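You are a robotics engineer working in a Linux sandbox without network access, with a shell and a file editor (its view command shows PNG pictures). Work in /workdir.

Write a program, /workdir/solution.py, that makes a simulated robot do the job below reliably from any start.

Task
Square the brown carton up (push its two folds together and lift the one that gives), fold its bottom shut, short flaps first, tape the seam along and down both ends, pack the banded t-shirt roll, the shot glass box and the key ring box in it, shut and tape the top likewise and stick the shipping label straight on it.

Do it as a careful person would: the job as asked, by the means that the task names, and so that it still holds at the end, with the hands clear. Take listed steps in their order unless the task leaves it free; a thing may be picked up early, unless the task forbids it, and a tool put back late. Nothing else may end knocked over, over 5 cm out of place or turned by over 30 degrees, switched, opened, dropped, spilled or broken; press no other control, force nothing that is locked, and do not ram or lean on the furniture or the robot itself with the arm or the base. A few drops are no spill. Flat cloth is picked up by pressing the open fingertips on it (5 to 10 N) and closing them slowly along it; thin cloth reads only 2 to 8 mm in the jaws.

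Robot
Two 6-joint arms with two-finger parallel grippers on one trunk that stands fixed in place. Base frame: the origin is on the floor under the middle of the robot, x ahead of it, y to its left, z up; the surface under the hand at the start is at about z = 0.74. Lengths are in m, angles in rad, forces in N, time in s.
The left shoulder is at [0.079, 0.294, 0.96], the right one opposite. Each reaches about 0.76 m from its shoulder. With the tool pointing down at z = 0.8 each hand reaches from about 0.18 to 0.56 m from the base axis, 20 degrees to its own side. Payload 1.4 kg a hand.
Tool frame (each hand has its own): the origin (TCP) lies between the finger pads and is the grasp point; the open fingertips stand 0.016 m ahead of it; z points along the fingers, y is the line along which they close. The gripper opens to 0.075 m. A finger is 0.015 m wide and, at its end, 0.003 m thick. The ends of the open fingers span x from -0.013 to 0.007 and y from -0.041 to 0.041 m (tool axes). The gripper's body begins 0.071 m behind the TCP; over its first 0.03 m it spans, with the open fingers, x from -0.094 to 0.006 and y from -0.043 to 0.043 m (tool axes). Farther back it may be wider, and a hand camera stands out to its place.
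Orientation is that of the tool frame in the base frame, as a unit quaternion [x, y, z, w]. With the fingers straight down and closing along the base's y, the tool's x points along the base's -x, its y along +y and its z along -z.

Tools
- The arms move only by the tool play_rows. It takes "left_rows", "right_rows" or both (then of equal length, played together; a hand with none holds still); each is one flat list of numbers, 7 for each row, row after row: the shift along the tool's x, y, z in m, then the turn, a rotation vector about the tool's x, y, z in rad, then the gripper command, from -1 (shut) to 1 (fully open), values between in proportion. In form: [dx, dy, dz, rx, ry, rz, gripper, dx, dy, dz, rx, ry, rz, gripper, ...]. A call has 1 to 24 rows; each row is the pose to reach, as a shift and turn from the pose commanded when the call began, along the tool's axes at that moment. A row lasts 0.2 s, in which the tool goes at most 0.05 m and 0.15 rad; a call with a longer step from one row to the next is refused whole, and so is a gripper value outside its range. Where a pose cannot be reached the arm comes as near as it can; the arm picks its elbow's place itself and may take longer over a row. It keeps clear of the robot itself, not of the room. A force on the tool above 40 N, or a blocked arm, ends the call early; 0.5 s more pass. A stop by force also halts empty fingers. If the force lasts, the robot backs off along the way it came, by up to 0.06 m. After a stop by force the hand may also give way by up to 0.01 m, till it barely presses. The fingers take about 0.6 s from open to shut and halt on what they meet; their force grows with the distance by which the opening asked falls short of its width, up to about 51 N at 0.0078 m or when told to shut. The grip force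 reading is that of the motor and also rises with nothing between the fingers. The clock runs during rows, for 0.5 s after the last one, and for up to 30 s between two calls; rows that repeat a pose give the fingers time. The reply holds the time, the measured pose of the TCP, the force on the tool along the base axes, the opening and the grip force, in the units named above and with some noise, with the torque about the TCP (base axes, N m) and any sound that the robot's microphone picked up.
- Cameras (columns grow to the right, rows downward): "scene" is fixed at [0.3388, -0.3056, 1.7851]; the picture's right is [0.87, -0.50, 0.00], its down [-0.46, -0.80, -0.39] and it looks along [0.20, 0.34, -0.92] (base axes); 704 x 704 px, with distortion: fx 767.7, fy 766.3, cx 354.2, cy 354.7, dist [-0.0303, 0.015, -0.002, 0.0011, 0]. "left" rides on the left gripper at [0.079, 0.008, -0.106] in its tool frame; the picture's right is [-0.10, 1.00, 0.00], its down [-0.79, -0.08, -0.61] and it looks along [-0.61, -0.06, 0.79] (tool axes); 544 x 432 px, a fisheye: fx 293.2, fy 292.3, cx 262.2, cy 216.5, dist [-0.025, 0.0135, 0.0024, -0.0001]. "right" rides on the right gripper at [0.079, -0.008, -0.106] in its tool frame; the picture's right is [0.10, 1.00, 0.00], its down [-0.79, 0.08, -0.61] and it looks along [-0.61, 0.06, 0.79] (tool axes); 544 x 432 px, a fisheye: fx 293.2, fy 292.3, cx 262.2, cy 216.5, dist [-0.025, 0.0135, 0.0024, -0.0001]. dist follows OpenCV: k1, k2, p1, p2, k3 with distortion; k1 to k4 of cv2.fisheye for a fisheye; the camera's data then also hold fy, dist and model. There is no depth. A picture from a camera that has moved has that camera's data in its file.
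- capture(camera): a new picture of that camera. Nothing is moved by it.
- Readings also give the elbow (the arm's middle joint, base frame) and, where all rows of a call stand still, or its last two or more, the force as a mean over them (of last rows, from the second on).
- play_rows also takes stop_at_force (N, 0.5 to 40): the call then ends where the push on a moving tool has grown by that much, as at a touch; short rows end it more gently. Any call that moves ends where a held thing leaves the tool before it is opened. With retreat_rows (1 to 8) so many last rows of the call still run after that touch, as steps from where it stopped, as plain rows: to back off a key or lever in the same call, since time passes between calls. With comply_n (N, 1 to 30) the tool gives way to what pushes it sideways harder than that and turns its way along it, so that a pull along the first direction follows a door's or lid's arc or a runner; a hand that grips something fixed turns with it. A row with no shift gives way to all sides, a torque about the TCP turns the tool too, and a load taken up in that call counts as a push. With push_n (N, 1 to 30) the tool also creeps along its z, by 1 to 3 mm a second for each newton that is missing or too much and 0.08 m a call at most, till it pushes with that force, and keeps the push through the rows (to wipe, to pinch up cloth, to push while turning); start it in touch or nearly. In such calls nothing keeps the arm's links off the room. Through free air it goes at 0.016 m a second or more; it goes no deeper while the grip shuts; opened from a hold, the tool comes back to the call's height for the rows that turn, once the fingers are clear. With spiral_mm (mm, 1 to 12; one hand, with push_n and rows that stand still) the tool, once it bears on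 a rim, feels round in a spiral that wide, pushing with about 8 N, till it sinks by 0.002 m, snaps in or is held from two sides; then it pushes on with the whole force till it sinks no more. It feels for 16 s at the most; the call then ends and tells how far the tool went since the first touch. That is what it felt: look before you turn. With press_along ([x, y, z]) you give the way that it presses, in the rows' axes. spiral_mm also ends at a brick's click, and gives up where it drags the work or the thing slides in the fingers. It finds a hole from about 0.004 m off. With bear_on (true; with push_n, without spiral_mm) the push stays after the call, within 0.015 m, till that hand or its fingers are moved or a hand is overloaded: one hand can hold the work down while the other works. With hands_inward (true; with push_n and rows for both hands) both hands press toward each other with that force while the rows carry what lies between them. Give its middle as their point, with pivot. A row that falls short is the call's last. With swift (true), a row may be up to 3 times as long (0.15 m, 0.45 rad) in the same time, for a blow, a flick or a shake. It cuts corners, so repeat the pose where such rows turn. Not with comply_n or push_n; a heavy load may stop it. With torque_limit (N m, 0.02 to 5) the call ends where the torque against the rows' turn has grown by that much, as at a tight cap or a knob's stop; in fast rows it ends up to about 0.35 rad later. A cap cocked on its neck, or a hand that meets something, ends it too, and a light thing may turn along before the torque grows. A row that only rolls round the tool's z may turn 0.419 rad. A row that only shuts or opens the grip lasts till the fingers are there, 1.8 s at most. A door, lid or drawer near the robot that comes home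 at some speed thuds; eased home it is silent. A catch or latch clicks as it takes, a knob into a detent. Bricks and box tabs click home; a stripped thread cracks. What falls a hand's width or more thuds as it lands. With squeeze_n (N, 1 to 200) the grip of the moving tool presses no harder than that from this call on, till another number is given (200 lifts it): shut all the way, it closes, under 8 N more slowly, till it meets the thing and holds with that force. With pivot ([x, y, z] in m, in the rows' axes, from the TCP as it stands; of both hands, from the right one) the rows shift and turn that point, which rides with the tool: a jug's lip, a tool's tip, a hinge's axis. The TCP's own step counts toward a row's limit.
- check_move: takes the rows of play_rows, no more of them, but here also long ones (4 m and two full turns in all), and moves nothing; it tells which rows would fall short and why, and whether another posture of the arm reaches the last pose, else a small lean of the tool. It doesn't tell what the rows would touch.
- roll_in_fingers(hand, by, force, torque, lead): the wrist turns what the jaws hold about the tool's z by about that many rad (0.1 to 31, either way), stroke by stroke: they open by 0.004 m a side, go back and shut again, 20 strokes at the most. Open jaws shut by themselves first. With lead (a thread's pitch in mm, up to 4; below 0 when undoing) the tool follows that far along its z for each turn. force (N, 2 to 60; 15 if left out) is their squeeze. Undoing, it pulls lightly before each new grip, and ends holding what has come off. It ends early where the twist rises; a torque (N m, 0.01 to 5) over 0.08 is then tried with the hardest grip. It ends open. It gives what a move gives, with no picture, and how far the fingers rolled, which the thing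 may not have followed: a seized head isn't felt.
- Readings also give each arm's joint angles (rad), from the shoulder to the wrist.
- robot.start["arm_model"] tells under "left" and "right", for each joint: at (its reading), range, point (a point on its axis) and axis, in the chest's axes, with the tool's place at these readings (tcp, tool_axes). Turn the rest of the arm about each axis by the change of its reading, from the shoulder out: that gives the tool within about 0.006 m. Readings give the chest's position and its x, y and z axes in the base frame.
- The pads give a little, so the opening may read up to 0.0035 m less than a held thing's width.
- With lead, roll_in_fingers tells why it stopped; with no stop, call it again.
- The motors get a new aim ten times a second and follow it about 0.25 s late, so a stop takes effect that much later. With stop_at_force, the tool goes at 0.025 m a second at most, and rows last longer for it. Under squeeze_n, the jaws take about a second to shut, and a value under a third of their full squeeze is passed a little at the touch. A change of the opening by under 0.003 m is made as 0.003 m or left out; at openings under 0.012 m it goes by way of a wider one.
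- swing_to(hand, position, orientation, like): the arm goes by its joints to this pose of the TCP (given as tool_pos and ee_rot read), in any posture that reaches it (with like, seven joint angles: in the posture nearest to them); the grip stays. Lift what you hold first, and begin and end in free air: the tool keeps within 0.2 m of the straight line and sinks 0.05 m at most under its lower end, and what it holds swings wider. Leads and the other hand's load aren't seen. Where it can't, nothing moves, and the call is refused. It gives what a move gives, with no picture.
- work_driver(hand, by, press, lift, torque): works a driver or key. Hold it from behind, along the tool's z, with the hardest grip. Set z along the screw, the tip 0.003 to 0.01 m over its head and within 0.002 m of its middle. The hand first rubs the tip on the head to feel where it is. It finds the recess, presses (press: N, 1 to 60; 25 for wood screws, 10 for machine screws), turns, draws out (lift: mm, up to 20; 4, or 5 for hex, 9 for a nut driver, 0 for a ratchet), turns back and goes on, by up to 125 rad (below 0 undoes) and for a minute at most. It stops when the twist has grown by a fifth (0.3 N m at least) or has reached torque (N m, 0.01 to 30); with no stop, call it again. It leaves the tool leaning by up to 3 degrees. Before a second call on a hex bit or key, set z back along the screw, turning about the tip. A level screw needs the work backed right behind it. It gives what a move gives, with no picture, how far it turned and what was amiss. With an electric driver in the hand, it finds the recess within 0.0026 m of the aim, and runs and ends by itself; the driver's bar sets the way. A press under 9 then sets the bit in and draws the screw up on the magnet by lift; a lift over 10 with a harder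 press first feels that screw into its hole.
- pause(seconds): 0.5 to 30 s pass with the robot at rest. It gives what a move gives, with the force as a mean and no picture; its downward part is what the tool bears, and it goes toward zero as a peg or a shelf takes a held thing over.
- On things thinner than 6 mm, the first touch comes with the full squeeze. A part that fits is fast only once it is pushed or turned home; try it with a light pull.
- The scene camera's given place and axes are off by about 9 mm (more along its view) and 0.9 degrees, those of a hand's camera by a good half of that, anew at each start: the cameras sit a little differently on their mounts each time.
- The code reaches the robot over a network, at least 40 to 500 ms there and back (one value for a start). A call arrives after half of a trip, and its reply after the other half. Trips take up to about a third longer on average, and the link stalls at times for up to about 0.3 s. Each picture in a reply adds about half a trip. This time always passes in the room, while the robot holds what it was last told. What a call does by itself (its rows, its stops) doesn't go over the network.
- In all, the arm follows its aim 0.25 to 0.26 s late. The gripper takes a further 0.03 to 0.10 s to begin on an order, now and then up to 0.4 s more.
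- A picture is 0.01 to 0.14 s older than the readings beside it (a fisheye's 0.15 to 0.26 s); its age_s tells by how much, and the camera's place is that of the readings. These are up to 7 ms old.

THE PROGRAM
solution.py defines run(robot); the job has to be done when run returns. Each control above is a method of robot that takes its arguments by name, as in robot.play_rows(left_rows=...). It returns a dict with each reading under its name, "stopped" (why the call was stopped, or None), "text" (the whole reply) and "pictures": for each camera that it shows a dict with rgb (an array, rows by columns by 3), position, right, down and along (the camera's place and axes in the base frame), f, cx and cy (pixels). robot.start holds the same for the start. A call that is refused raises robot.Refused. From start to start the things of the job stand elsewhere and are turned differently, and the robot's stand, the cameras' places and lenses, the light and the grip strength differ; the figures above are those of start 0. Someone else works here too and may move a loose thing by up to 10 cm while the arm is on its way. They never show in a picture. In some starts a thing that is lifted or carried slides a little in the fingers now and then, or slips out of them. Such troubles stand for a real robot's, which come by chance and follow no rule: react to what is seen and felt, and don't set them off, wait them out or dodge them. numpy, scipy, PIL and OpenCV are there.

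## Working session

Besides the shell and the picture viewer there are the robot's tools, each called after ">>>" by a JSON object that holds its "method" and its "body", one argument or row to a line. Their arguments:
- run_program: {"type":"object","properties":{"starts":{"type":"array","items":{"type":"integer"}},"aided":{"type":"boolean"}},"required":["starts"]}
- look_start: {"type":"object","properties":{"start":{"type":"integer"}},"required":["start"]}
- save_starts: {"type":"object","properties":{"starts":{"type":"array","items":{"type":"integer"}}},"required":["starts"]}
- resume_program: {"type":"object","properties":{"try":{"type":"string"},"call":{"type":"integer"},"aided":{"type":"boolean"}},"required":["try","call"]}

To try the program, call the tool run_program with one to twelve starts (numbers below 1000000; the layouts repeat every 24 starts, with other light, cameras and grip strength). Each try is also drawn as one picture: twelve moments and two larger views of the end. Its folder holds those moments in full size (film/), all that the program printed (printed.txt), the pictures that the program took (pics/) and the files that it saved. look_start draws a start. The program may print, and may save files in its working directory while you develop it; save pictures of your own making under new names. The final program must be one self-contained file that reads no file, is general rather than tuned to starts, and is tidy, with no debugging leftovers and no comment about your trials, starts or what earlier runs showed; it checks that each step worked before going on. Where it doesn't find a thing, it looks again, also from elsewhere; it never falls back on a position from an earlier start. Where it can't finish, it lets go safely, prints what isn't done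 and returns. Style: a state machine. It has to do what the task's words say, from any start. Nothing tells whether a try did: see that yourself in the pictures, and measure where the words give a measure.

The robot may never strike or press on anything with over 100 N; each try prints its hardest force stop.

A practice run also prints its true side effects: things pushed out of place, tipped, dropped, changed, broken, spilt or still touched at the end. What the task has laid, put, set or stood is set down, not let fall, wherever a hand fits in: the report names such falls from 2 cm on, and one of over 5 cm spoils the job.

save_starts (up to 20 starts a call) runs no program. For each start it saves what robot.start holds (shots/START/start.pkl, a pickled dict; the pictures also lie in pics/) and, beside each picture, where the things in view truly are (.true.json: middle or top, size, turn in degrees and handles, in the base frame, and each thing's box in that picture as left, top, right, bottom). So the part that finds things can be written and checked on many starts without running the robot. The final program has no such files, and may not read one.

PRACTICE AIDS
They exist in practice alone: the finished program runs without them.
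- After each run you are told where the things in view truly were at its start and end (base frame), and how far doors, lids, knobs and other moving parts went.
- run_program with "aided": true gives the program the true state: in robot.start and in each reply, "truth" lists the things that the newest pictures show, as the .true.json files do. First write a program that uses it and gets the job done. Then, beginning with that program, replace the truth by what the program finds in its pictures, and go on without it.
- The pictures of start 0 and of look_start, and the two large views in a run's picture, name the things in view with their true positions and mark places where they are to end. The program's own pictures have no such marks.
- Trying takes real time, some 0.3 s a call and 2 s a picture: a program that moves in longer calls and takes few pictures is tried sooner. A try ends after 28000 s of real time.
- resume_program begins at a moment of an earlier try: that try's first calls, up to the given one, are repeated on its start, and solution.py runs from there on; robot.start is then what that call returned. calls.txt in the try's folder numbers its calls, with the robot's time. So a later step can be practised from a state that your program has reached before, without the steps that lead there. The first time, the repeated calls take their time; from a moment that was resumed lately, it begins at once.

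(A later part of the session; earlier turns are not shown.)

```bash
cd /workdir; ls; ls runs | tail -15; cat runs/113_start247/log.txt | head -80
```

```text
__pycache__
dev
pics
runs
shots
solution.py
src
start0
tmp
x
112_start247
112_start251
112_start256
113_start100
113_start102
113_start104
113_start105
113_start106
113_start107
113_start108
113_start109
113_start110
113_start111
113_start112
113_start247
== calibrate #0 t=0
  #3 scene find_thing t-shirt roll None (0.5s)
  #3 scene find_thing shot glass box [ 0.344 -0.328  0.74 ] yaw -91.7 | off [ -2.1 -17.8   0. ] -0.7 (0.6s)
  #3 scene find_thing key ring box None (0.6s)
  #3 scene find_thing tape gun [0.469 0.228 0.769] yaw 1.0 (0.7s)
  #3 scene find_thing label [ 0.491 -0.3    0.815] yaw -14.1 | off [ -0.5 -20.    0. ] -1.1 (0.8s)
  #3 scene find_flat c [ 0.513 -0.035  0.746] yaw 90.0 up 0.00 shear 88 flaps [0. 0. 0. 0.] (2.0s)
calibration 10 89 [1.488 3.094] [array([-0. ,  0.7,  0. ,  3.6,  0.9,  2.9]), array([ 0.1,  0.4, -0.1,  0.5,  0.4, -1.5])]
== survey #55 t=101
  #56 scene find_flat c [ 0.51  -0.017  0.746] yaw 90.2 up 0.00 shear 88 flaps [0. 0. 0. 0.] (1.6s)
  #56 scene find_thing t-shirt roll None (0.5s)
  #58 scene find_thing t-shirt roll None (0.4s)
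  #60 scene find_thing t-shirt roll None (0.5s)
  #62 left find_thing t-shirt roll None (0.5s)
  #64 left find_thing t-shirt roll None (0.6s)
  #66 left find_thing t-shirt roll None (0.5s)
  #68 left find_thing t-shirt roll None (0.4s)
  #70 left find_thing t-shirt roll None (0.4s)
  #72 left find_thing t-shirt roll None (0.4s)
  #74 left find_thing t-shirt roll [0.279 0.068 0.74 ] yaw 82.4 | off [-0.9 -0.2  0. ] 0.4 (0.5s)
  #56 scene find_thing shot glass box [ 0.345 -0.309  0.74 ] yaw -91.3 | off [-0.8  1.   0. ] -0.3 (0.7s)
  #56 scene find_thing key ring box None (0.6s)
  #76 scene find_thing key ring box None (0.5s)
  #77 scene find_thing key ring box None (0.6s)
  #79 right find_thing key ring box None (0.8s)
  #81 right find_thing key ring box None (0.4s)
  #83 right find_thing key ring box None (0.7s)
  #85 right find_thing key ring box None (0.6s)
  #87 right find_thing key ring box [ 0.301 -0.127  0.74 ] yaw -100.0 | off [-1.6  1.4  0. ] 0.0 (0.9s)
  #56 scene find_thing tape gun [0.464 0.243 0.769] yaw 1.5 (0.7s)
  #56 scene find_thing label [ 0.49  -0.279  0.815] yaw -13.3 | off [-1.5  1.3  0. ] -0.3 (0.7s)
spot tape gun [ 0.55   0.255 80.   ] 0.033 0.32
== park #93 t=183
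  #95 scene find_thing t-shirt roll None (0.7s)
  #97 scene find_thing t-shirt roll None (0.6s)
  #100 left find_thing t-shirt roll [0.28  0.068 0.74 ] yaw 82.4 | off [-0.3  0.1  0. ] 0.4 (0.2s)
  #102 left still_there t-shirt roll 0.66 [ 0.8 -5.5  0.2]
spot t-shirt roll [   0.32    0.28 -135.  ] 0.025 0.1
!!REACH park 1694:set_down left 0.01 [0.409 0.005 2.668 0.185 2.039 1.091] [0.293 0.253 0.793]
   >> #110 left hand out of reach, approached as far as the arm can: row 2 (row 2: the arm would meet the robot's body; short by 0.032 m and 
** TROUBLE park #112 a pose was out of reach ['park:1694', 'set_down:1347', 'move:404']
!!REACH park None:n<<module><_run_code<_run_module_as_main left -0.01 [0.414 0.009 2.672 0.183 2.041 1.095] [0.291 0.253 0.792]
!!REACH park None:n<<module><_run_code<_run_module_as_main left -0.01 [0.414 0.009 2.672 0.183 2.041 1.095] [0.291 0.253 0.792]
!!REACH park None:n<<module><_run_code<_run_module_as_main left 0.01 [ 0.441 -0.054  2.652  0.28   2.046  1.125] [0.287 0.249 0.805]
   >> #115 left hand out of reach, approached as far as the arm can: row 1 (row 1: the arm would meet the robot's body; short by 0.015 m and 
== park #120 t=234
  #122 scene find_thing t-shirt roll [0.32 0.28 0.74] yaw -135.1 | off [-1.7  2.5  0. ] -0.1 (0.3s)
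  #124 left still_there t-shirt roll 0.74 [ 0.5  0.3 -1.6]
spot t-shirt roll [   0.3     0.26 -135.  ] 0.042 0.27
== park #132 t=254
  #133 scene find_thing shot glass box [ 0.345 -0.309  0.74 ] yaw -91.1 | off [-0.8  1.1  0. ] -0.1 (0.3s)
  #135 right still_there shot glass box 0.82 [ 1.2 -1.2  0.9]
spot shot glass box [ 0.28 -0.34  0.  ] 0.034 0.22
== park #143 t=276
  #145 scene find_thing key ring box None (0.7s)
  #148 scene find_thing key ring box None (1.1s)
  #150 right find_thing key ring box [ 0.302 -0.127  0.74 ] yaw -100.3 | off [-1.5  1.4  0. ] -0.3 (0.7s)
  #152 right still_there key ring box 0.91 [-0.4  0.3  1.3]
spot key ring box [  0.28  -0.44 150.  ] 0.033 0.26
== park #160 t=313
== place_flat #160 t=313
  #162 scene find_carton c [ 0.51  -0.014  0.746] yaw 89.7 up 0.00 shear 88 flaps [0. 0. 0. 0.] (2.1s)
opening room -1.953 0.2
lags [array([ 6., -1.,  0.]), array([-4., -0., -0.])]
lags [array([ 3., -1., -0.]), array([-0., -1., -0.])]
  #172 scene find_carton c [ 0.441 -0.002  0.746] yaw 74.3 up 0.00 shear 88 flaps [-0.  0. -0.  0.] | off [-0.3  1.  -0.3] -0.2 shear 0 flaps [-0.  0. -0.  0.] (1.8s)
opening room 0.2 0.2
== prise #172 t=346
!!REACH prise 1771:travel<travel left -0.05 [-0.574 -0.325  2.329  1.384  1.634 -0.714] [0.119 0.377 0.946]
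slid 0.0047
ledge 0.0009 [np.float64(0.0004981945964845913), np.float64(-0.00014767208404387056)] [-0.122  0.109  0.001]
lag [-0.002 -0.008 -0.011]
  check up #185 c [0.45  0.011 0.789] yaw 75.5 up -0.03 shear 57 flaps [0. 0. 1. 1.] 
  check prised #188 c [ 0.449 -0.     0.759] yaw 75.5 up -0.00 shear 78 flaps [ 0. -0.  0.  1.] 
== square_up #188 t=389
pin -0.0001
  check over #195 c [0.493 0.119 0.796] yaw 73.9 up -0.00 shear -45 flaps [ 3. -0. -0. -0.] 
  #200 scene find_carton c [0.474 0.059 0.818] yaw 74.6 up 0.00 shear 7 flaps [0. 0. 0. 0.] | off [-1.3  1.4  0.3] 0.5 shear -1 flaps [0. 0. 0. 0.] (2.0s)
== stand_up #200 t=424
stand (np.float64(0.0), 35, 1, 14)
```

```bash
cd /workdir; cat src/8_job.py
```

```text
# ---------------------------------------------------------------------------------------------------- poses for steps

# Joint angles at which a hand's camera sees the table from many sides.
CALIBRATION_POSTURES = np.array([(-0.1, -0.8, 2.3, 0.7, 1.4, -1.3), (1.2, 0.6, 1.6, 1.0, 2.2, -1.2), (1.1, 0.6, 1.8, 0.7, 2.7, -0.7),
                                 (0.7, 0.4, 1.3, 1.0, 2.0, 1.0), (0.6, 0.6, 1.5, 0.8, 1.2, 1.4), (0.1, 0.0, 2.7, -0.6, 0.7, 1.1),
                                 (0.0, 0.5, 1.8, 1.2, 0.8, 1.5), (-0.5, 0.8, 1.4, 1.3, 0.8, 0.5)])
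LATCH_SPOT, TAPE_SPOT, PACK_SPOT = (0.37, 0.06, 73), (0.43, 0.012, 23), (0.35, 0.025, 2)
FLATS = [lying(*spot, FLAT_SHEAR) for spot in grid(np.arange(0.42, 0.471, 0.01), np.arange(-0.04, 0.121, 0.02), range(60, 86, 5))]
CARTON_AREA = [box(level(x, y, TABLE, yaw), [-0.11, -0.08, 0], [0.11, 0.08, 0.25]) for x, y, yaw in (LATCH_SPOT, TAPE_SPOT, PACK_SPOT)]
SPADE_JAWS, HOLD_JAWS = 0.05, 0.07

# The way (x, y, z, yaw) of the axis that the carton swings about: up till it hangs, then down as it rolls off its far edge.
SWING_WAY = ((0.43, 0.01, 0.87, 20), (0.42, 0.02, 0.90, 12), (0.39, 0.022, 0.915, 4), (0.385, 0.025, 0.885, 0), (0.355, 0.025, 0.865, 0),
             (0.33, 0.025, 0.828, 0))


def top_grip(height, lean=0, flip=0, tilt=0, along=0.0):
    """The grip on a good from above, across its width, in the good's frame."""
    return pose([along, 0, height], rot(UP, flip) @ rot(X, tilt) @ rot(Y, lean) @ DOWN)


def packing_grip(good, flip):
    return top_grip(good.grip_height, 7, flip) @ pose([0.008, 0, 0])


def carry_grip(lean):
    """The grip on the gun's handle that reaches it wherever it lies, in the gun's frame."""
    return pose([0.03, 0, -0.004], axes_zx([sin(lean), 0, -cos(lean)], -X))


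def crease_frame(carton):
    """The frame on the table under the crease that the right wall turns about: x to the far end, y to the left fold."""
    crease = apply(carton.frame, [-HALF_LONG + HALF_WIDE * sin(carton.shear), 0, 0])
    return level(crease[0], crease[1], TABLE, yaw_of(carton.frame) - 90)


def pin_pose(C, x, z, lean=22):
    """The shut left fingers at the near edge of the lowest flap."""
    return C @ tip([x, 0.11, z], axes_zx([sin(lean), 0, -cos(lean)], Y))


def spade_pose(C, angle, radius=None, along=-0.07):
    """The right hand's lower finger under the right wall, when that has risen by the angle."""
    radius = radius or max(0.136 - 0.0004 * angle, 0.128)
    place = [along, -radius * cos(angle) - 0.002 * sin(angle), 0.001 + radius * sin(angle)]
    axes = rot(UP, max(-15 - yaw_of(C), 0) * cos(angle / 2) ** 2) @ axes_zx([0, 1.4, -1], -X)
    return C @ tip(place, axes, FINGERTIP - np.sign(axes[2, 1]) * SPADE_JAWS / 2 * Y)


def pinch_pose(flap, along, lean, flip, depth=0.062, askew=0):
    """The pinch on a flap's free edge."""
    return flap @ pose([along, 0, depth], rot(X, askew) @ axes_zy([sin(lean), 0, -cos(lean)], flip * Y))


def on_flap(carton, k, angle, along, radius=0.058, off=0.004):
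    """The place just outside a flap that is folded in by the angle."""
    return apply(carton.flap(k, angle), [along, -off, radius])


def flap_push(carton, k, angle, force):
    """A push that folds a flap, kept steep so that it does not shove the carton away."""
    return force * (0.6 * cos(angle) * carton.hinge(k)[:3, 1] - UP)


def hold_pose(S, place, across, pitch):
    """The open right fingers astride the seam, in the frame S of the carton's top."""
    axes = axes_zx([cos(across) * cos(pitch), sin(across) * cos(pitch), -sin(pitch)], -heading(across))
    return S @ tip(place, axes, FINGERTIP + 0.007 * X)


def label_spot(carton):
    """The frame in which the label is to lie: along the carton's top, a little beside the seam."""
    return raised(carton.frame, HALF_HIGH) @ pose([0, 0.022, 0])


def wiper_pose(S, s, y, z=0.0):
    return S @ tip([s, y, z], axes_zx([-0.1, -0.7, -1], Y))


def nip_pose(L, place, pitch, askew, flip, jaws=0.0):
    """The tip of the lower finger at a place in a label's frame, with the jaws one above the other."""
    return L @ tip(place, rot(Y, pitch) @ axes_zy(heading(askew), flip * UP), FINGERTIP - flip * jaws / 2 * Y)


# ------------------------------------------------------------------------------------------------------------ taping

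class Stroke:
    """One stroke of the tape gun, whose roller finds the carton's top, walls and edges by feel.

    The roller's places are given in the frame S of the carton's top: s along the seam, z above the top, y beside the seam."""

    WAY_IN = ((-0.03, 0.045, 85, 0.11), (-0.075, 0.035, 94, 0.052), (-0.125, 0.027, 94, 0.025, 5), (-0.141, 0, 94, 0.012, 5))
    ROUND_EDGE = ((0, -0.007), (0, -0.002), (0, 0.001), (0, 0.004), (0, 0.007), (0.001, 0.009), (0.002, 0.011), (0.004, 0.012),
                  (0.006, 0.014), (0.009, 0.015), (0.012, 0.016), (0.013, 0.017), (0.013, 0.017))

    def __init__(self, arm, eyes, S):
        self.arm, self.eyes, self.S, self.along = arm, eyes, S, S[:3, 0]
        self.grip, self.sounds, self.top, self.near_wall = raised(arm.held.grip, 0.004), arm.rig.sounds, 0.0, None

    def pose(self, s, z, slope, y=0.0, lean=0):
        """The hand's pose with the gun's handle raised by the slope and leaning to +y."""
        x_axis, y_axis = -X * cos(slope) - UP * sin(slope), -X * sin(slope) + UP * cos(slope)
        axes = rot(X, -lean) @ np.column_stack([x_axis, y_axis, np.cross(x_axis, y_axis)])
        return self.S @ tip([s, y, self.top + z], axes, ROLLER) @ self.grip

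    def move(self, places, push=None, **pace):
        self.arm.move([self.pose(*place) for place in places], push, **pace)

    def roller(self):
        s, _, z = apply(inv(self.S) @ self.arm.at @ inv(self.grip), ROLLER)
        return s, z - self.top

    def check_grip(self):
        seen = gun_grip(self.eyes.hand(self.arm), self.arm.at)
        if np.linalg.norm(apply(self.grip @ inv(seen), ROLLER) - ROLLER) > 0.006:
            self.grip = seen

    def expect(self, rips, on_top=False):
        """Makes sure that tape has been heard to come off the roll, and has not snapped."""
        note("roller", 1000 * np.array(self.roller()), self.sounds.count("rip"))
        if on_top and abs(self.roller()[1] - ROLLER_RADIUS) > 0.014:
            raise Trouble("the roller does not run on the carton")
        if "snap" in self.sounds or self.sounds.count("rip") < rips:
            raise Trouble("the tape does not take hold")

    def up_near_end(self):
        self.check_grip()
        self.move([self.WAY_IN[1], (-0.075, 0.006, 94, 0.052)], [ORIGIN, -4 * UP], step=0.006, hold=2)
        self.top = self.roller()[1] - ROLLER_RADIUS
        note("top", self.top)
        # The hanging gun strains the wrist. So the way down ends with a small rise and the push with a lean, which let friction bear a part.
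        beside_wall = [(-0.141, z, 94, -0.004, 5) for z in (-0.044, -0.044, -0.04, -0.036)]
        self.move([*self.WAY_IN[1:], *beside_wall], ORIGIN, step=0.02)
        self.check_grip()
        self.sounds.clear()
        push = 4 * self.along
        self.move([(-0.11, -0.036, 94, -0.004, 5)] * 5, [push] * 3 + [push + lean * self.S[:3, 1] for lean in (0.6, 1.2)], step=0.006, hold=1)
        check("wall", self.S)
        self.expect(0)
        wall = self.near_wall = self.roller()[0]
        for higher in (0, 0.006):
            edge = [(wall + s, z + higher, 94, 0, 5) for s, z in self.ROUND_EDGE]
            self.move([*edge, (wall + 0.021, ROLLER_RADIUS, 95, 0, 4)], [push + 0.5 * UP, *[2.5 * self.along] * (len(edge) - 1), -5.5 * UP], step=0.006)
            note("  edge", 1000 * (self.roller() - np.array([wall, 0])))
            if self.roller()[1] > 0.005:
                break
        else:
            raise Trouble("the roller does not get over the edge")
        self.move([(wall + 0.055, ROLLER_RADIUS, 98)], step=0.008)
        check("top", self.S)
        self.expect(3, on_top=True)

    def along_seam(self):
        self.check_grip()
        self.move([(0.0, ROLLER_RADIUS, 90), (0.06, ROLLER_RADIUS + 0.005, 50)], step=0.01, turn=3.5)
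        check("mid", self.S)
        self.expect(6, on_top=True)

    def down_far_end(self):
        self.check_grip()
        self.move([(self.near_wall + 0.195, ROLLER_RADIUS + 0.007, 42)], step=0.01, turn=3.5)
        z = self.roller()[1]
        for s in self.near_wall + np.arange(0.2, 0.28, 0.005):
            self.move([(s, z, 42)])
            if self.roller()[1] < z - 0.005:
                break
        note("far edge", s - self.near_wall)
        self.move([(self.roller()[0], z - 0.025, 42)], -5 * self.along, step=0.005)
        wall, laid = self.roller()[0], self.sounds.count("rip")
        self.move([(wall, z - 0.012, 42)], step=0.005)
        self.move([(wall, z - 0.03, 42), (wall, z - 0.054, 42)], -5 * self.along - 1.5 * UP, step=0.006)
        check("down", self.S)
        self.expect(laid + 1)
        z = self.roller()[1]
        self.move([(wall + 0.01, z, 45), (wall + 0.045, z + 0.01, 55), (wall + 0.035, 0.05, 60)], ORIGIN, step=0.012)
        note("sounds", Counter(self.sounds))

    def withdraw(self):
        """After a setback: takes the gun off the wall or top that it is at, and up above the carton."""
        s, z = self.roller()
        if self.arm.opening < HANDLE_WIDTH / 2:
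            return
        if s < -0.09:
            self.move([(-0.141, min(z, 0), 94, 0.012, 5), *self.WAY_IN[::-1]], ORIGIN, step=0.02)
        else:
            off = moved(self.arm.at, max(0.15 - s, 0) * (z < 0 < s - 0.09) * self.along)
            self.arm.move([off, raised(off, 0.05 - z)], ORIGIN, step=0.015)


# --------------------------------------------------------------------------------------------------------------- job

class Job(Bench):
    """The state machine. Each state looks at how things stand, does one step, checks it and names the next state."""

    TRIES = 4
    STEPS = ("square the carton up", "fold and tape the bottom", "pack the goods", "fold and tape the top",
             "put the tape gun back", "stick the label on")
    AFTER_SETBACK = {"prise": "place_flat", "square_up": "place_flat", "stand_up": "place_flat", "fold_short": "open_long", "latch": "open_long",
                     "open_long": "close", "shut_long": "close", "tape": "close"}

    def __init__(self, robot):
        super().__init__(robot)
        self.state, self.steps_done, self.setbacks = "calibrate", 0, Counter()
        self.gun_home = self.gun_stand = self.opening_area = None
        self.to_park, self.to_pack = list(GOODS), list(GOODS)

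    @property
    def task(self):
        return self.state, self.steps_done, len(self.to_park), len(self.to_pack)

    def run(self):
        while self.state:
            try:
                self.step()
            except Trouble as trouble:
                print(f"{self.state}: {trouble}")
                self.let_go()
                self.setbacks[self.task] += 1
                if self.setbacks[self.task] >= self.TRIES:
                    print("Not done: " + "; ".join(self.STEPS[self.steps_done:]))
                    return
                self.state = self.AFTER_SETBACK.get(self.state, self.state)

    def step(self):
        if self.left.held or self.right.held:
            raise Trouble("a hand is not free")
        self.state = getattr(self, self.state)()

    def calibrate(self):
        """Works out how far the arms and cameras are off, from how the hands' cameras see the things on the table."""
        for arm in self.arms:
            self.swing_out(arm)
        scene, hand_views = self.eyes.scene(), []
        places = {name: T for name in LOOKS if (T := find_thing(scene, name)) is not None}
        if flat := find_flat(scene):
            places[CARTON] = level(*flat.frame[:3, 3], yaw_of(flat.frame))
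        for arm in self.arms:
            for T in Links(arm.side).forward(CALIBRATION_POSTURES)[0]:
                self.travel(arm, T, 0.0, 0.015)
                arm.move(T, hold=1)
                view = self.eyes.hand(arm)
                hand_views.append((arm.side, arm.read, view))
            self.swing_out(arm)
        marks, after = landmarks(scene, places), self.eyes.scene()
        unmoved = [(middle, look) for middle, look in marks if look.likeness(after, look.points + middle * [1, 1, 0]) > 0.85]
        if len(unmoved) < max(len(marks) - 2, 5):
            raise Trouble("the things have moved meanwhile")
        self.eyes.calibration = calibrated(scene, unmoved, hand_views)
        for arm in self.arms:
            arm.adopt(self.eyes.calibration.links[arm.side])
        return "survey"

    def survey(self):
        """Finds all things, maps the clutter, and picks the places for opening the carton and for the tape gun."""
        for arm in self.arms:
            self.swing_out(arm)
        table, view = WHOLE_TABLE, self.eyes.scene()
        carton, places = find_flat(view) or self.search(CARTON, find_flat, table[np.abs(table[:, 1] - 0.05) < 0.2]), {}
        for name in LOOKS:
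            places[name] = find_thing(view, name)
            if places[name] is None:
                side = 1 if name == GUN or (name in GOODS and GOODS[name].hand == "left") else -1
                places[name] = self.search(name, lambda other: find_thing(other, name), table[side * table[:, 1] > 0])
        self.carton, self.places, self.gun_home = carton, places, places[GUN]
        corners = ((self.left, 0.55, 0.44), (self.left, 0.3, 0.36), (self.right, 0.3, -0.36))
        self.clutter = clutter_map([view, *(self.peer(arm, np.array([x, y, TABLE])) for arm, x, y in corners)], self.room().boxes)
        grips = [[TAPE_GRIP], [carry_grip(lean) for lean in (15, 25, 35)]]
        spots = grid(np.arange(0.34, 0.59, 0.015), np.arange(0.15, 0.37, 0.015), np.arange(50, 101, 10))
        self.gun_stand = self.free_spot(GUN, spots, level(0.47, 0.26, GUN_HEIGHT, 70), self.left, grips, Room(CARTON_AREA, self.clutter))
        flat = max(FLATS, key=lambda flat: self.opening_room(flat, self.room(CARTON, *GOODS)))
        self.opening_area = [flat.boxes()[0], box(crease_frame(flat), [-0.09, -0.27, 0], [0.05, 0, 0.02])]
        return "park"

    def park(self):
        """Moves the next good out of the area that the carton and the gun need."""
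        if not self.to_park:
            return "place_flat"
        name = self.to_park[0]
        good = GOODS[name]
        arm, tool, packing = getattr(self, good.hand), hand_balls(jaws_for(name)), [packing_grip(good, flip) for flip in (0, 180)]
        room = Room(self.room(name).boxes + CARTON_AREA + self.opening_area + thing_boxes(GUN, self.gun_stand), self.clutter)

        def grip_for(place):
            def poses(*option):
                return [backed(place @ top_grip(good.grip_height, *option), back) for back in (0, 0.065)]

            options = itertools.product(range(-50, 51, 10), (0, 180), (0, -10, 10, -18, 18), (0, -0.022, 0.022))
            return top_grip(good.grip_height, *choose(arm, poses, options, self.room(name), tool,
< truncated lines 289-569 >
... 0.07 * a), 0, -cos(22 - 0.07 * a)], Y) for a in angles]
            return [tip(on_flap(carton, k, a, 0.025 * s), carton.frame[:3, :3] @ R) for a, R in zip(angles, axes)]

        for arm in self.arms:
            self.travel(arm, fingers(arm, [5])[0], 0.0, 0.012)
        self.rig.go({arm: fingers(arm, range(10, 106, 5)) for arm in self.arms}, hold=2)
        check("swept")
        self.rig.go({arm: fingers(arm, range(95, 34, -10)) for arm in self.arms})
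        self.carton = carton.folded(0, 53).folded(2, 53)
        if min(self.find_carton().flaps[k] for k in SHORT_FLAPS) < 40:
            raise Trouble("a short flap has sprung back")
        return "latch"

    def latch(self):
        """Holds both short flaps down with the left fingers while the first long flap is folded over their edges."""
        left, right, carton, F = self.left, self.right, self.carton, self.carton.frame

        def skid(height):
            return F @ tip([-0.058, -0.028, 0.047 + height], axes_zx([-cos(47), 0, -sin(47)], UP), FINGERTIP - 0.013 * X)

        def end_pinch(lean):
            """The pinch on the long flap's near end: the flatter it is, the better the hand clears the other long flap."""
            bends = [pinch_pose(carton.flap(1, angle), 0.085, -lean, -1) for angle in np.linspace(carton.flaps[1], 72, 12)]
            return [raised(backed(bends[0], 0.01), 0.035), *bends, backed(bends[-1], 0.045)]

        def finger(angle):
            return tip(on_flap(carton, 1, angle, -0.04), F[:3, :3] @ axes_zx([-0.5, -0.6, -1], Y))

        lean = max((lean for lean in range(66, 77) if right.reach(end_pinch(lean)).min() > 0.08), default=66)
        note("lean", lean)
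        before, grip, *bent, after = end_pinch(lean)
        self.rest(right)
        self.travel(left, skid(0.06), 0.0, 0.012)
        left.load = Load(point=np.array([-0.05, 0, -0.025]))
        left.move([skid(0.04), skid(0.02), skid(-0.008)], [ORIGIN, -3 * UP, -5 * UP], step=0.008)
        self.carton = carton.folded(0, 90).folded(2, 90)
        check("skid")
        self.travel(right, before, 0.05, 0.012)
        right.move(grip, step=0.02)
        if right.grip(0) < 0.0012:
            raise Trouble("the flap is not in the jaws")
        right.move(bent, hold=2)
        self.carton = self.carton.folded(1, 70)
        check("bent")
        left.move(skid(0.075), ORIGIN, step=0.02)
        left.load = Load()
        self.travel(left, raised(finger(70), 0.025), 0.0, 0.012)
        left.move([finger(72)] * 2, [ORIGIN, flap_push(carton, 1, 72, 5)], step=0.008)
        check("finger")
        right.grip(0.016)
        right.move(after, step=0.02)
        left.move([finger(80), finger(90)], [flap_push(carton, 1, 80, 6), -7 * UP], step=0.008, hold=2)
        check("pressed")
        left.move([finger(a) for a in (80, 60, 40, 25)], ORIGIN)
        self.carton = self.carton.folded(1, 40).folded(0, 86).folded(2, 86)
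        if min(self.find_carton().flaps[k] for k in SHORT_FLAPS) < 75:
            raise Trouble("a short flap has not stayed under the long one")
        return "shut_long"

    def shut_long(self):
        """Folds both long flaps down and holds them with the right fingers astride the seam."""
        self.find(GUN)
        self.find_carton()
        if not self.at_spot(TAPE_SPOT):
            self.fold(self.right, 3, TAPE_SPOT)
        if self.carton.flaps[3] < (30 if self.to_pack else 22):
            self.fold(self.right, 3, TAPE_SPOT, 77 if self.to_pack else 65)
        left, right, carton, F = self.left, self.right, self.carton, self.carton.frame

        def finger(angle):
            return tip(on_flap(carton, 1, angle, 0.055, 0.06), F[:3, :3] @ axes_zx([0.4, -0.9, -1], Y))

        def fork(angle):
            return hold_pose(F, apply(inv(F), on_flap(carton, 3, angle, 0.067, 0.056)) + heading(145) * HOLD_JAWS / 2, 55, 42)

        self.rest(right)
        self.travel(left, moved(finger(carton.flaps[1] - 15), 0.01 * F[:3, 1]), 0.0, 0.015)
        self.travel(right, raised(fork(carton.flaps[3] - 10), 0.04), HOLD_JAWS, 0.015)
        right.move(fork(carton.flaps[3] - 10), step=0.02)
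        steps = (((38, 0), (30, 0)), ((50, 2), (40, 1.5)), ((60, 3), (46, 2.5)), ((75, 4.5), (46, 2.5)), ((90, 7), (46, 2.5)),
                 ((90, 7), (60, 3.5)), ((90, 7), (75, 4.5)), ((90, 7), (90, 7)))
        self.rig.go({left: [finger(a) for (a, _), _ in steps], right: [fork(a) for _, (a, _) in steps]}, step=0.006,
                    push={left: [flap_push(carton, 1, *step) for step, _ in steps], right: [flap_push(carton, 3, *step) for _, step in steps]})
        check("shut")
        self.rig.go({}, push={left: ORIGIN, right: -14 * UP})
        left.move(raised(finger(85), 0.05))
        self.carton = replace(carton, shear=0.0, flaps=(90.0,) * 4)
        S = raised(self.find_carton([left], find_held_shut).frame, HALF_HIGH)
        _, beside, above = apply(inv(S) @ right.at, FINGERTIP + grid([0.007], [-HOLD_JAWS / 2, HOLD_JAWS / 2], [0])).T
        note("held", beside, above)
        if above.max() > 0.008 or min(beside.max(), -beside.min()) < 0.006:
            raise Trouble("the fingers do not hold both long flaps down")
        return "tape"

    def tape(self):
        """Lays one strip up the near end, along the seam and down the far end, while the right hand holds the carton."""
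        left, right, S = self.left, self.right, raised(self.carton.frame, HALF_HIGH)
        self.pick_up(GUN, left, lambda place: TAPE_GRIP, [left])
        stroke, hold = Stroke(left, self.eyes, S), hold_pose(S, [-0.055, -0.005, 0], 45, 55)
        self.travel(left, stroke.pose(*Stroke.WAY_IN[0]))
        try:
            stroke.up_near_end()
            right.move([right.goal, raised(right.goal, 0.03)], ORIGIN, step=0.02)
            self.travel(right, hold_pose(S, [-0.07, -0.10, 0.03], 55, 45), margin=0.012)
            stroke.along_seam()
            self.travel(right, raised(hold, 0.025), margin=0.012)
            right.move([hold, hold], [ORIGIN, -14 * UP], step=0.008)
            stroke.down_far_end()
        except Trouble:
            stroke.withdraw()
            raise
        right.move([right.goal, raised(right.goal, 0.04)], ORIGIN, step=0.02)
        self.set_down(left, self.gun_stand)
        carton = self.find_carton()
        note("taped", seam_taped(self.view, carton))
        if min(carton.flaps) < 80 or seam_taped(self.view, carton) < 0.85:
            raise Trouble("the tape does not cover the seam")
        self.steps_done += 1
        return "turn_over" if self.to_pack else "return_gun"

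    def turn_over(self):
        """Lifts the carton between two fingertips, low on its long walls, so that its own weight swings it upright."""
        if max(self.find_carton(finder=find_half_shut).flaps) < 45:
            return "pack"
        F = self.carton.frame
        first = (*apply(F, [0.014 + 0.005 * self.setbacks[self.task], 0, -0.038]), yaw_of(F))

        def fingers(arm, stop, out=0.0):
            axes = axes_zx([0.23, -0.82 * arm.side, -0.52], -X)
            return level(*stop) @ tip([0, arm.side * (HALF_WIDE + out), 0], axes, FINGERTIP + 0.007 * X)

        def carry(stops, **pace):
            self.rig.go({arm: [fingers(arm, stop) for stop in stops] for arm in self.arms}, **pace,
                        push={arm: [0.5 * UP - 12 * arm.side * heading(stop[3] + 90) for stop in stops] for arm in self.arms})

        for arm in self.arms:
            self.travel(arm, fingers(arm, first, 0.03), 0.0)
        self.rig.go({arm: fingers(arm, first) for arm in self.arms}, step=0.01)
        carry([first], hold=2)
        carry(SWING_WAY[:3], step=0.005, hold=10)
        check("hanging")
        carry(SWING_WAY[3:], step=0.008)
        self.rig.go({}, push=dict.fromkeys(self.arms, ORIGIN))
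        self.rig.go({arm: fingers(arm, SWING_WAY[-1], 0.03) for arm in self.arms}, step=0.015)
        self.carton = self.carton.reversed().at(level(*PACK_SPOT[:2], TABLE + HALF_HIGH, PACK_SPOT[2]))
        if max(self.find_carton(finder=find_half_shut).flaps) > 45:
            raise Trouble("the carton has not come over")
        return "pack"

    def in_carton(self, name):
        """Whether a good left the hand between the carton's walls, and is not seen anywhere else."""
        def within(T):
            return T is None or (np.abs(apply(inv(self.carton.frame), T[:3, 3])[:2]) < [HALF_LONG + 0.015, HALF_WIDE + 0.015]).all()

        return within(self.places[name]) and within(find_thing(self.view, name))

    def pack(self):
        """Lays the roll along the right wall and stacks the two boxes along the left one."""
        if not self.to_pack:
            self.steps_done = 3
            return "close"
        name = self.to_pack[0]
        good = GOODS[name]
        arm = getattr(self, good.hand)
        self.find_carton()
        if self.in_carton(name):
            del self.places[self.to_pack.pop(0)]
            return "pack"
        if not self.at_spot(PACK_SPOT, 0.025, 14):
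            self.fold(self.right, 3, PACK_SPOT)
        self.find(name)
        inside = level(*self.carton.frame[:2, 3], TABLE + 2 * BOARD, yaw_of(self.carton.frame))

        def grip_for(place):
            return max((packing_grip(good, flip) for flip in (0, 180)), key=lambda grip: arm.reach([place @ grip, raised(place @ grip, 0.07)]).min())

        self.rest(arm.other)
        self.pick_up(name, arm, grip_for)
        low = sum(other.size[2] for n, other in GOODS.items() if n not in self.to_pack and other.hand == good.hand) + good.grip_height + 0.003
        stops = ((0, 0, 0.225, -10, 15), (-0.02, 0.5, 0.13, 5, good.lean), (-0.02, 0.7, 0.09, 9, good.lean),
                 (-0.007, 0.85, 0.06, 8, good.lean), (-0.01, 1, 0, 7, good.lean))

        def way_in(steeper):
            return [inside @ pose([x, -arm.side * share * good.side, max(z, low)], rot(X, -arm.side * lean) @ rot(Y, pitch - steeper * (z > 0)) @ DOWN)
                    for x, share, z, pitch, lean in stops]

        way = way_in(*choose(arm, way_in, grid((0, 4, 8)), self.room(CARTON), hand_balls(0), lambda steeper: 0.02 * steeper))
        self.travel(arm, way[0], margin=0.015)
        try:
            arm.move(way[1:4], step=0.015)
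            arm.move(way[4], step=0.01, hold=1)
            note("low", arm.at[:3, 3] - way[4][:3, 3])
            if arm.at[2, 3] - way[4][2, 3] > 0.02:
                raise Trouble(f"the {name} does not get down into the carton")
            arm.load = Load()
            arm.grip(arm.opening + 0.012)
            arm.held, self.places[name] = None, inside
        finally:
            arm.move([T for T in way[3:0:-1] if T[2, 3] > arm.at[2, 3]] + way[:1], step=0.02)
        return "pack"

    def return_gun(self):
        self.move_gun(self.gun_home)
        self.steps_done = 5
        return "label"

    def label(self):
        """Peels the label off by its free end, lays it on the carton far end first, and holds it while the fingers slide out."""
        left, right, S = self.left, self.right, label_spot(self.find_carton())
        if label_error(self.view, S) is not None:
            return "wipe"
        L, goal = self.find(LABEL), S @ pose(-0.002 * X)

        def nip_place(slope):
            chord = LABEL_LENGTH / 2 - LABEL_NIP[0] - 0.002 * slope / 40
            return np.array([LABEL_LENGTH / 2 - chord * cos(slope), 0, chord * sin(slope)])

        def lay(slope, askew, flip, jaws=0.0):
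            return nip_pose(goal, nip_place(slope), 24, askew, flip, jaws)

        def way_in(*option):
            return [backed(nip_pose(L, LABEL_NIP, *option), back) for back in (0.04, 0)]

        holds = [hold for hold in itertools.product(range(-30, 41, 10), (1, -1))
                 if right.reach([lay(40, *hold), moved(lay(4, *hold), -0.04 * goal[:3, 0])]).min() > 0.12]
        pitch, *hold = choose(right, way_in, [(pitch, *hold) for pitch in range(20, 56, 5) for hold in holds], self.room(LABEL), hand_balls(0.04),
                              lambda pitch, askew, _: 0.006 * abs(pitch - 25) + 0.004 * abs(askew))
        note("label", pitch, hold)
        (before, nip), flip = way_in(pitch, *hold), hold[1]
        self.swing_out(left, apply(goal, grid([-0.06, 0, 0.06], [-0.04, 0, 0.04], [0.03, 0.08])), 20)
        self.travel(right, before, 0.04, 0.015)
        right.move(nip, step=0.01, hold=1)
        right.settle(nip)
        right.grip(0.016)
        right.move(raised(right.goal, 0.012 * sin(pitch)))
        right.grip(0)
        right.move([moved(nip, L[:3, :3] @ shift) for shift in ([-0.003, 0, 0.025], [-0.01, 0, 0.06], [-0.03, 0, 0.12])], step=0.012)
        right.load = Load(np.array([[0, -flip * 0.005, 0.05, 0.035], [0, -flip * 0.02, 0.09, 0.035]]))
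        self.travel(right, raised(lay(40, *hold), 0.025), margin=0.015)
        right.load, view = Load(), self.eyes.scene()
        error = label_error(view, goal @ pose(nip_place(40) + 0.025 * UP - LABEL_NIP), (22, 30, 38))
        if error is None and find_thing(view, LABEL, L) is not None:
            raise Trouble("the label has stayed on its feeder")
        if error is not None and (abs(yaw_of(error)) > 2.5 or abs(error[1, 3]) > 0.005):
            goal = goal @ inv(level(0, error[1, 3], 0, yaw_of(error)))
        right.move(raised(lay(40, *hold), 0.015), step=0.015)
        right.move([raised(lay(40, *hold), -0.003)] + [lay(slope, *hold) for slope in (30, 20, 12, 4)], step=0.007)
        self.travel(left, wiper_pose(S, 0.015, 0, 0.03), 0.04, 0.015)
        left.move(wiper_pose(S, 0.015, 0), -6 * UP, step=0.01, hold=2)
        right.jaws = 0.012
        right.move(lay(4, *hold, 0.012), hold=3)
        out = moved(lay(4, *hold, 0.012), -0.04 * goal[:3, 0])
        right.move([out, raised(out, 0.03)], step=0.008)
        self.rest(right, 20)
        left.move(raised(left.goal, 0.012), ORIGIN, step=0.02)
        return "wipe"

    def wipe(self):
        """Wipes the label down from its middle outward."""
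        left, S = self.left, label_spot(self.carton)
        self.rest(self.right, 20)
        self.travel(left, wiper_pose(S, 0, 0, 0.012), 0.04, 0.015)
        for y in (0, -0.024, 0.024):
            left.move(wiper_pose(S, 0, y, 0.012), step=0.02)
            left.move([wiper_pose(S, s, y) for s in (0, 0.032, -0.032)], -6 * UP, step=0.01)
            left.move(raised(left.goal, 0.012), ORIGIN, step=0.02)
        self.rest(left, 20)
        return "inspect"

    def inspect(self):
        """Looks whether the label lies straight on the shut carton, with both hands clear."""
        S = label_spot(self.find_carton())
        error = self.search(LABEL, lambda view: label_error(view, S), apply(S, PRINT_LOOK.points[::50] * [1, 1, 0]))
        if abs(yaw_of(error)) > 5:
            print(f"The label is {abs(yaw_of(error)):.0f} degrees askew.")
        for arm in self.arms:
            self.rest(arm, 20)
        self.steps_done = 6
        return None


def run(robot):
    Job(robot).run()
```

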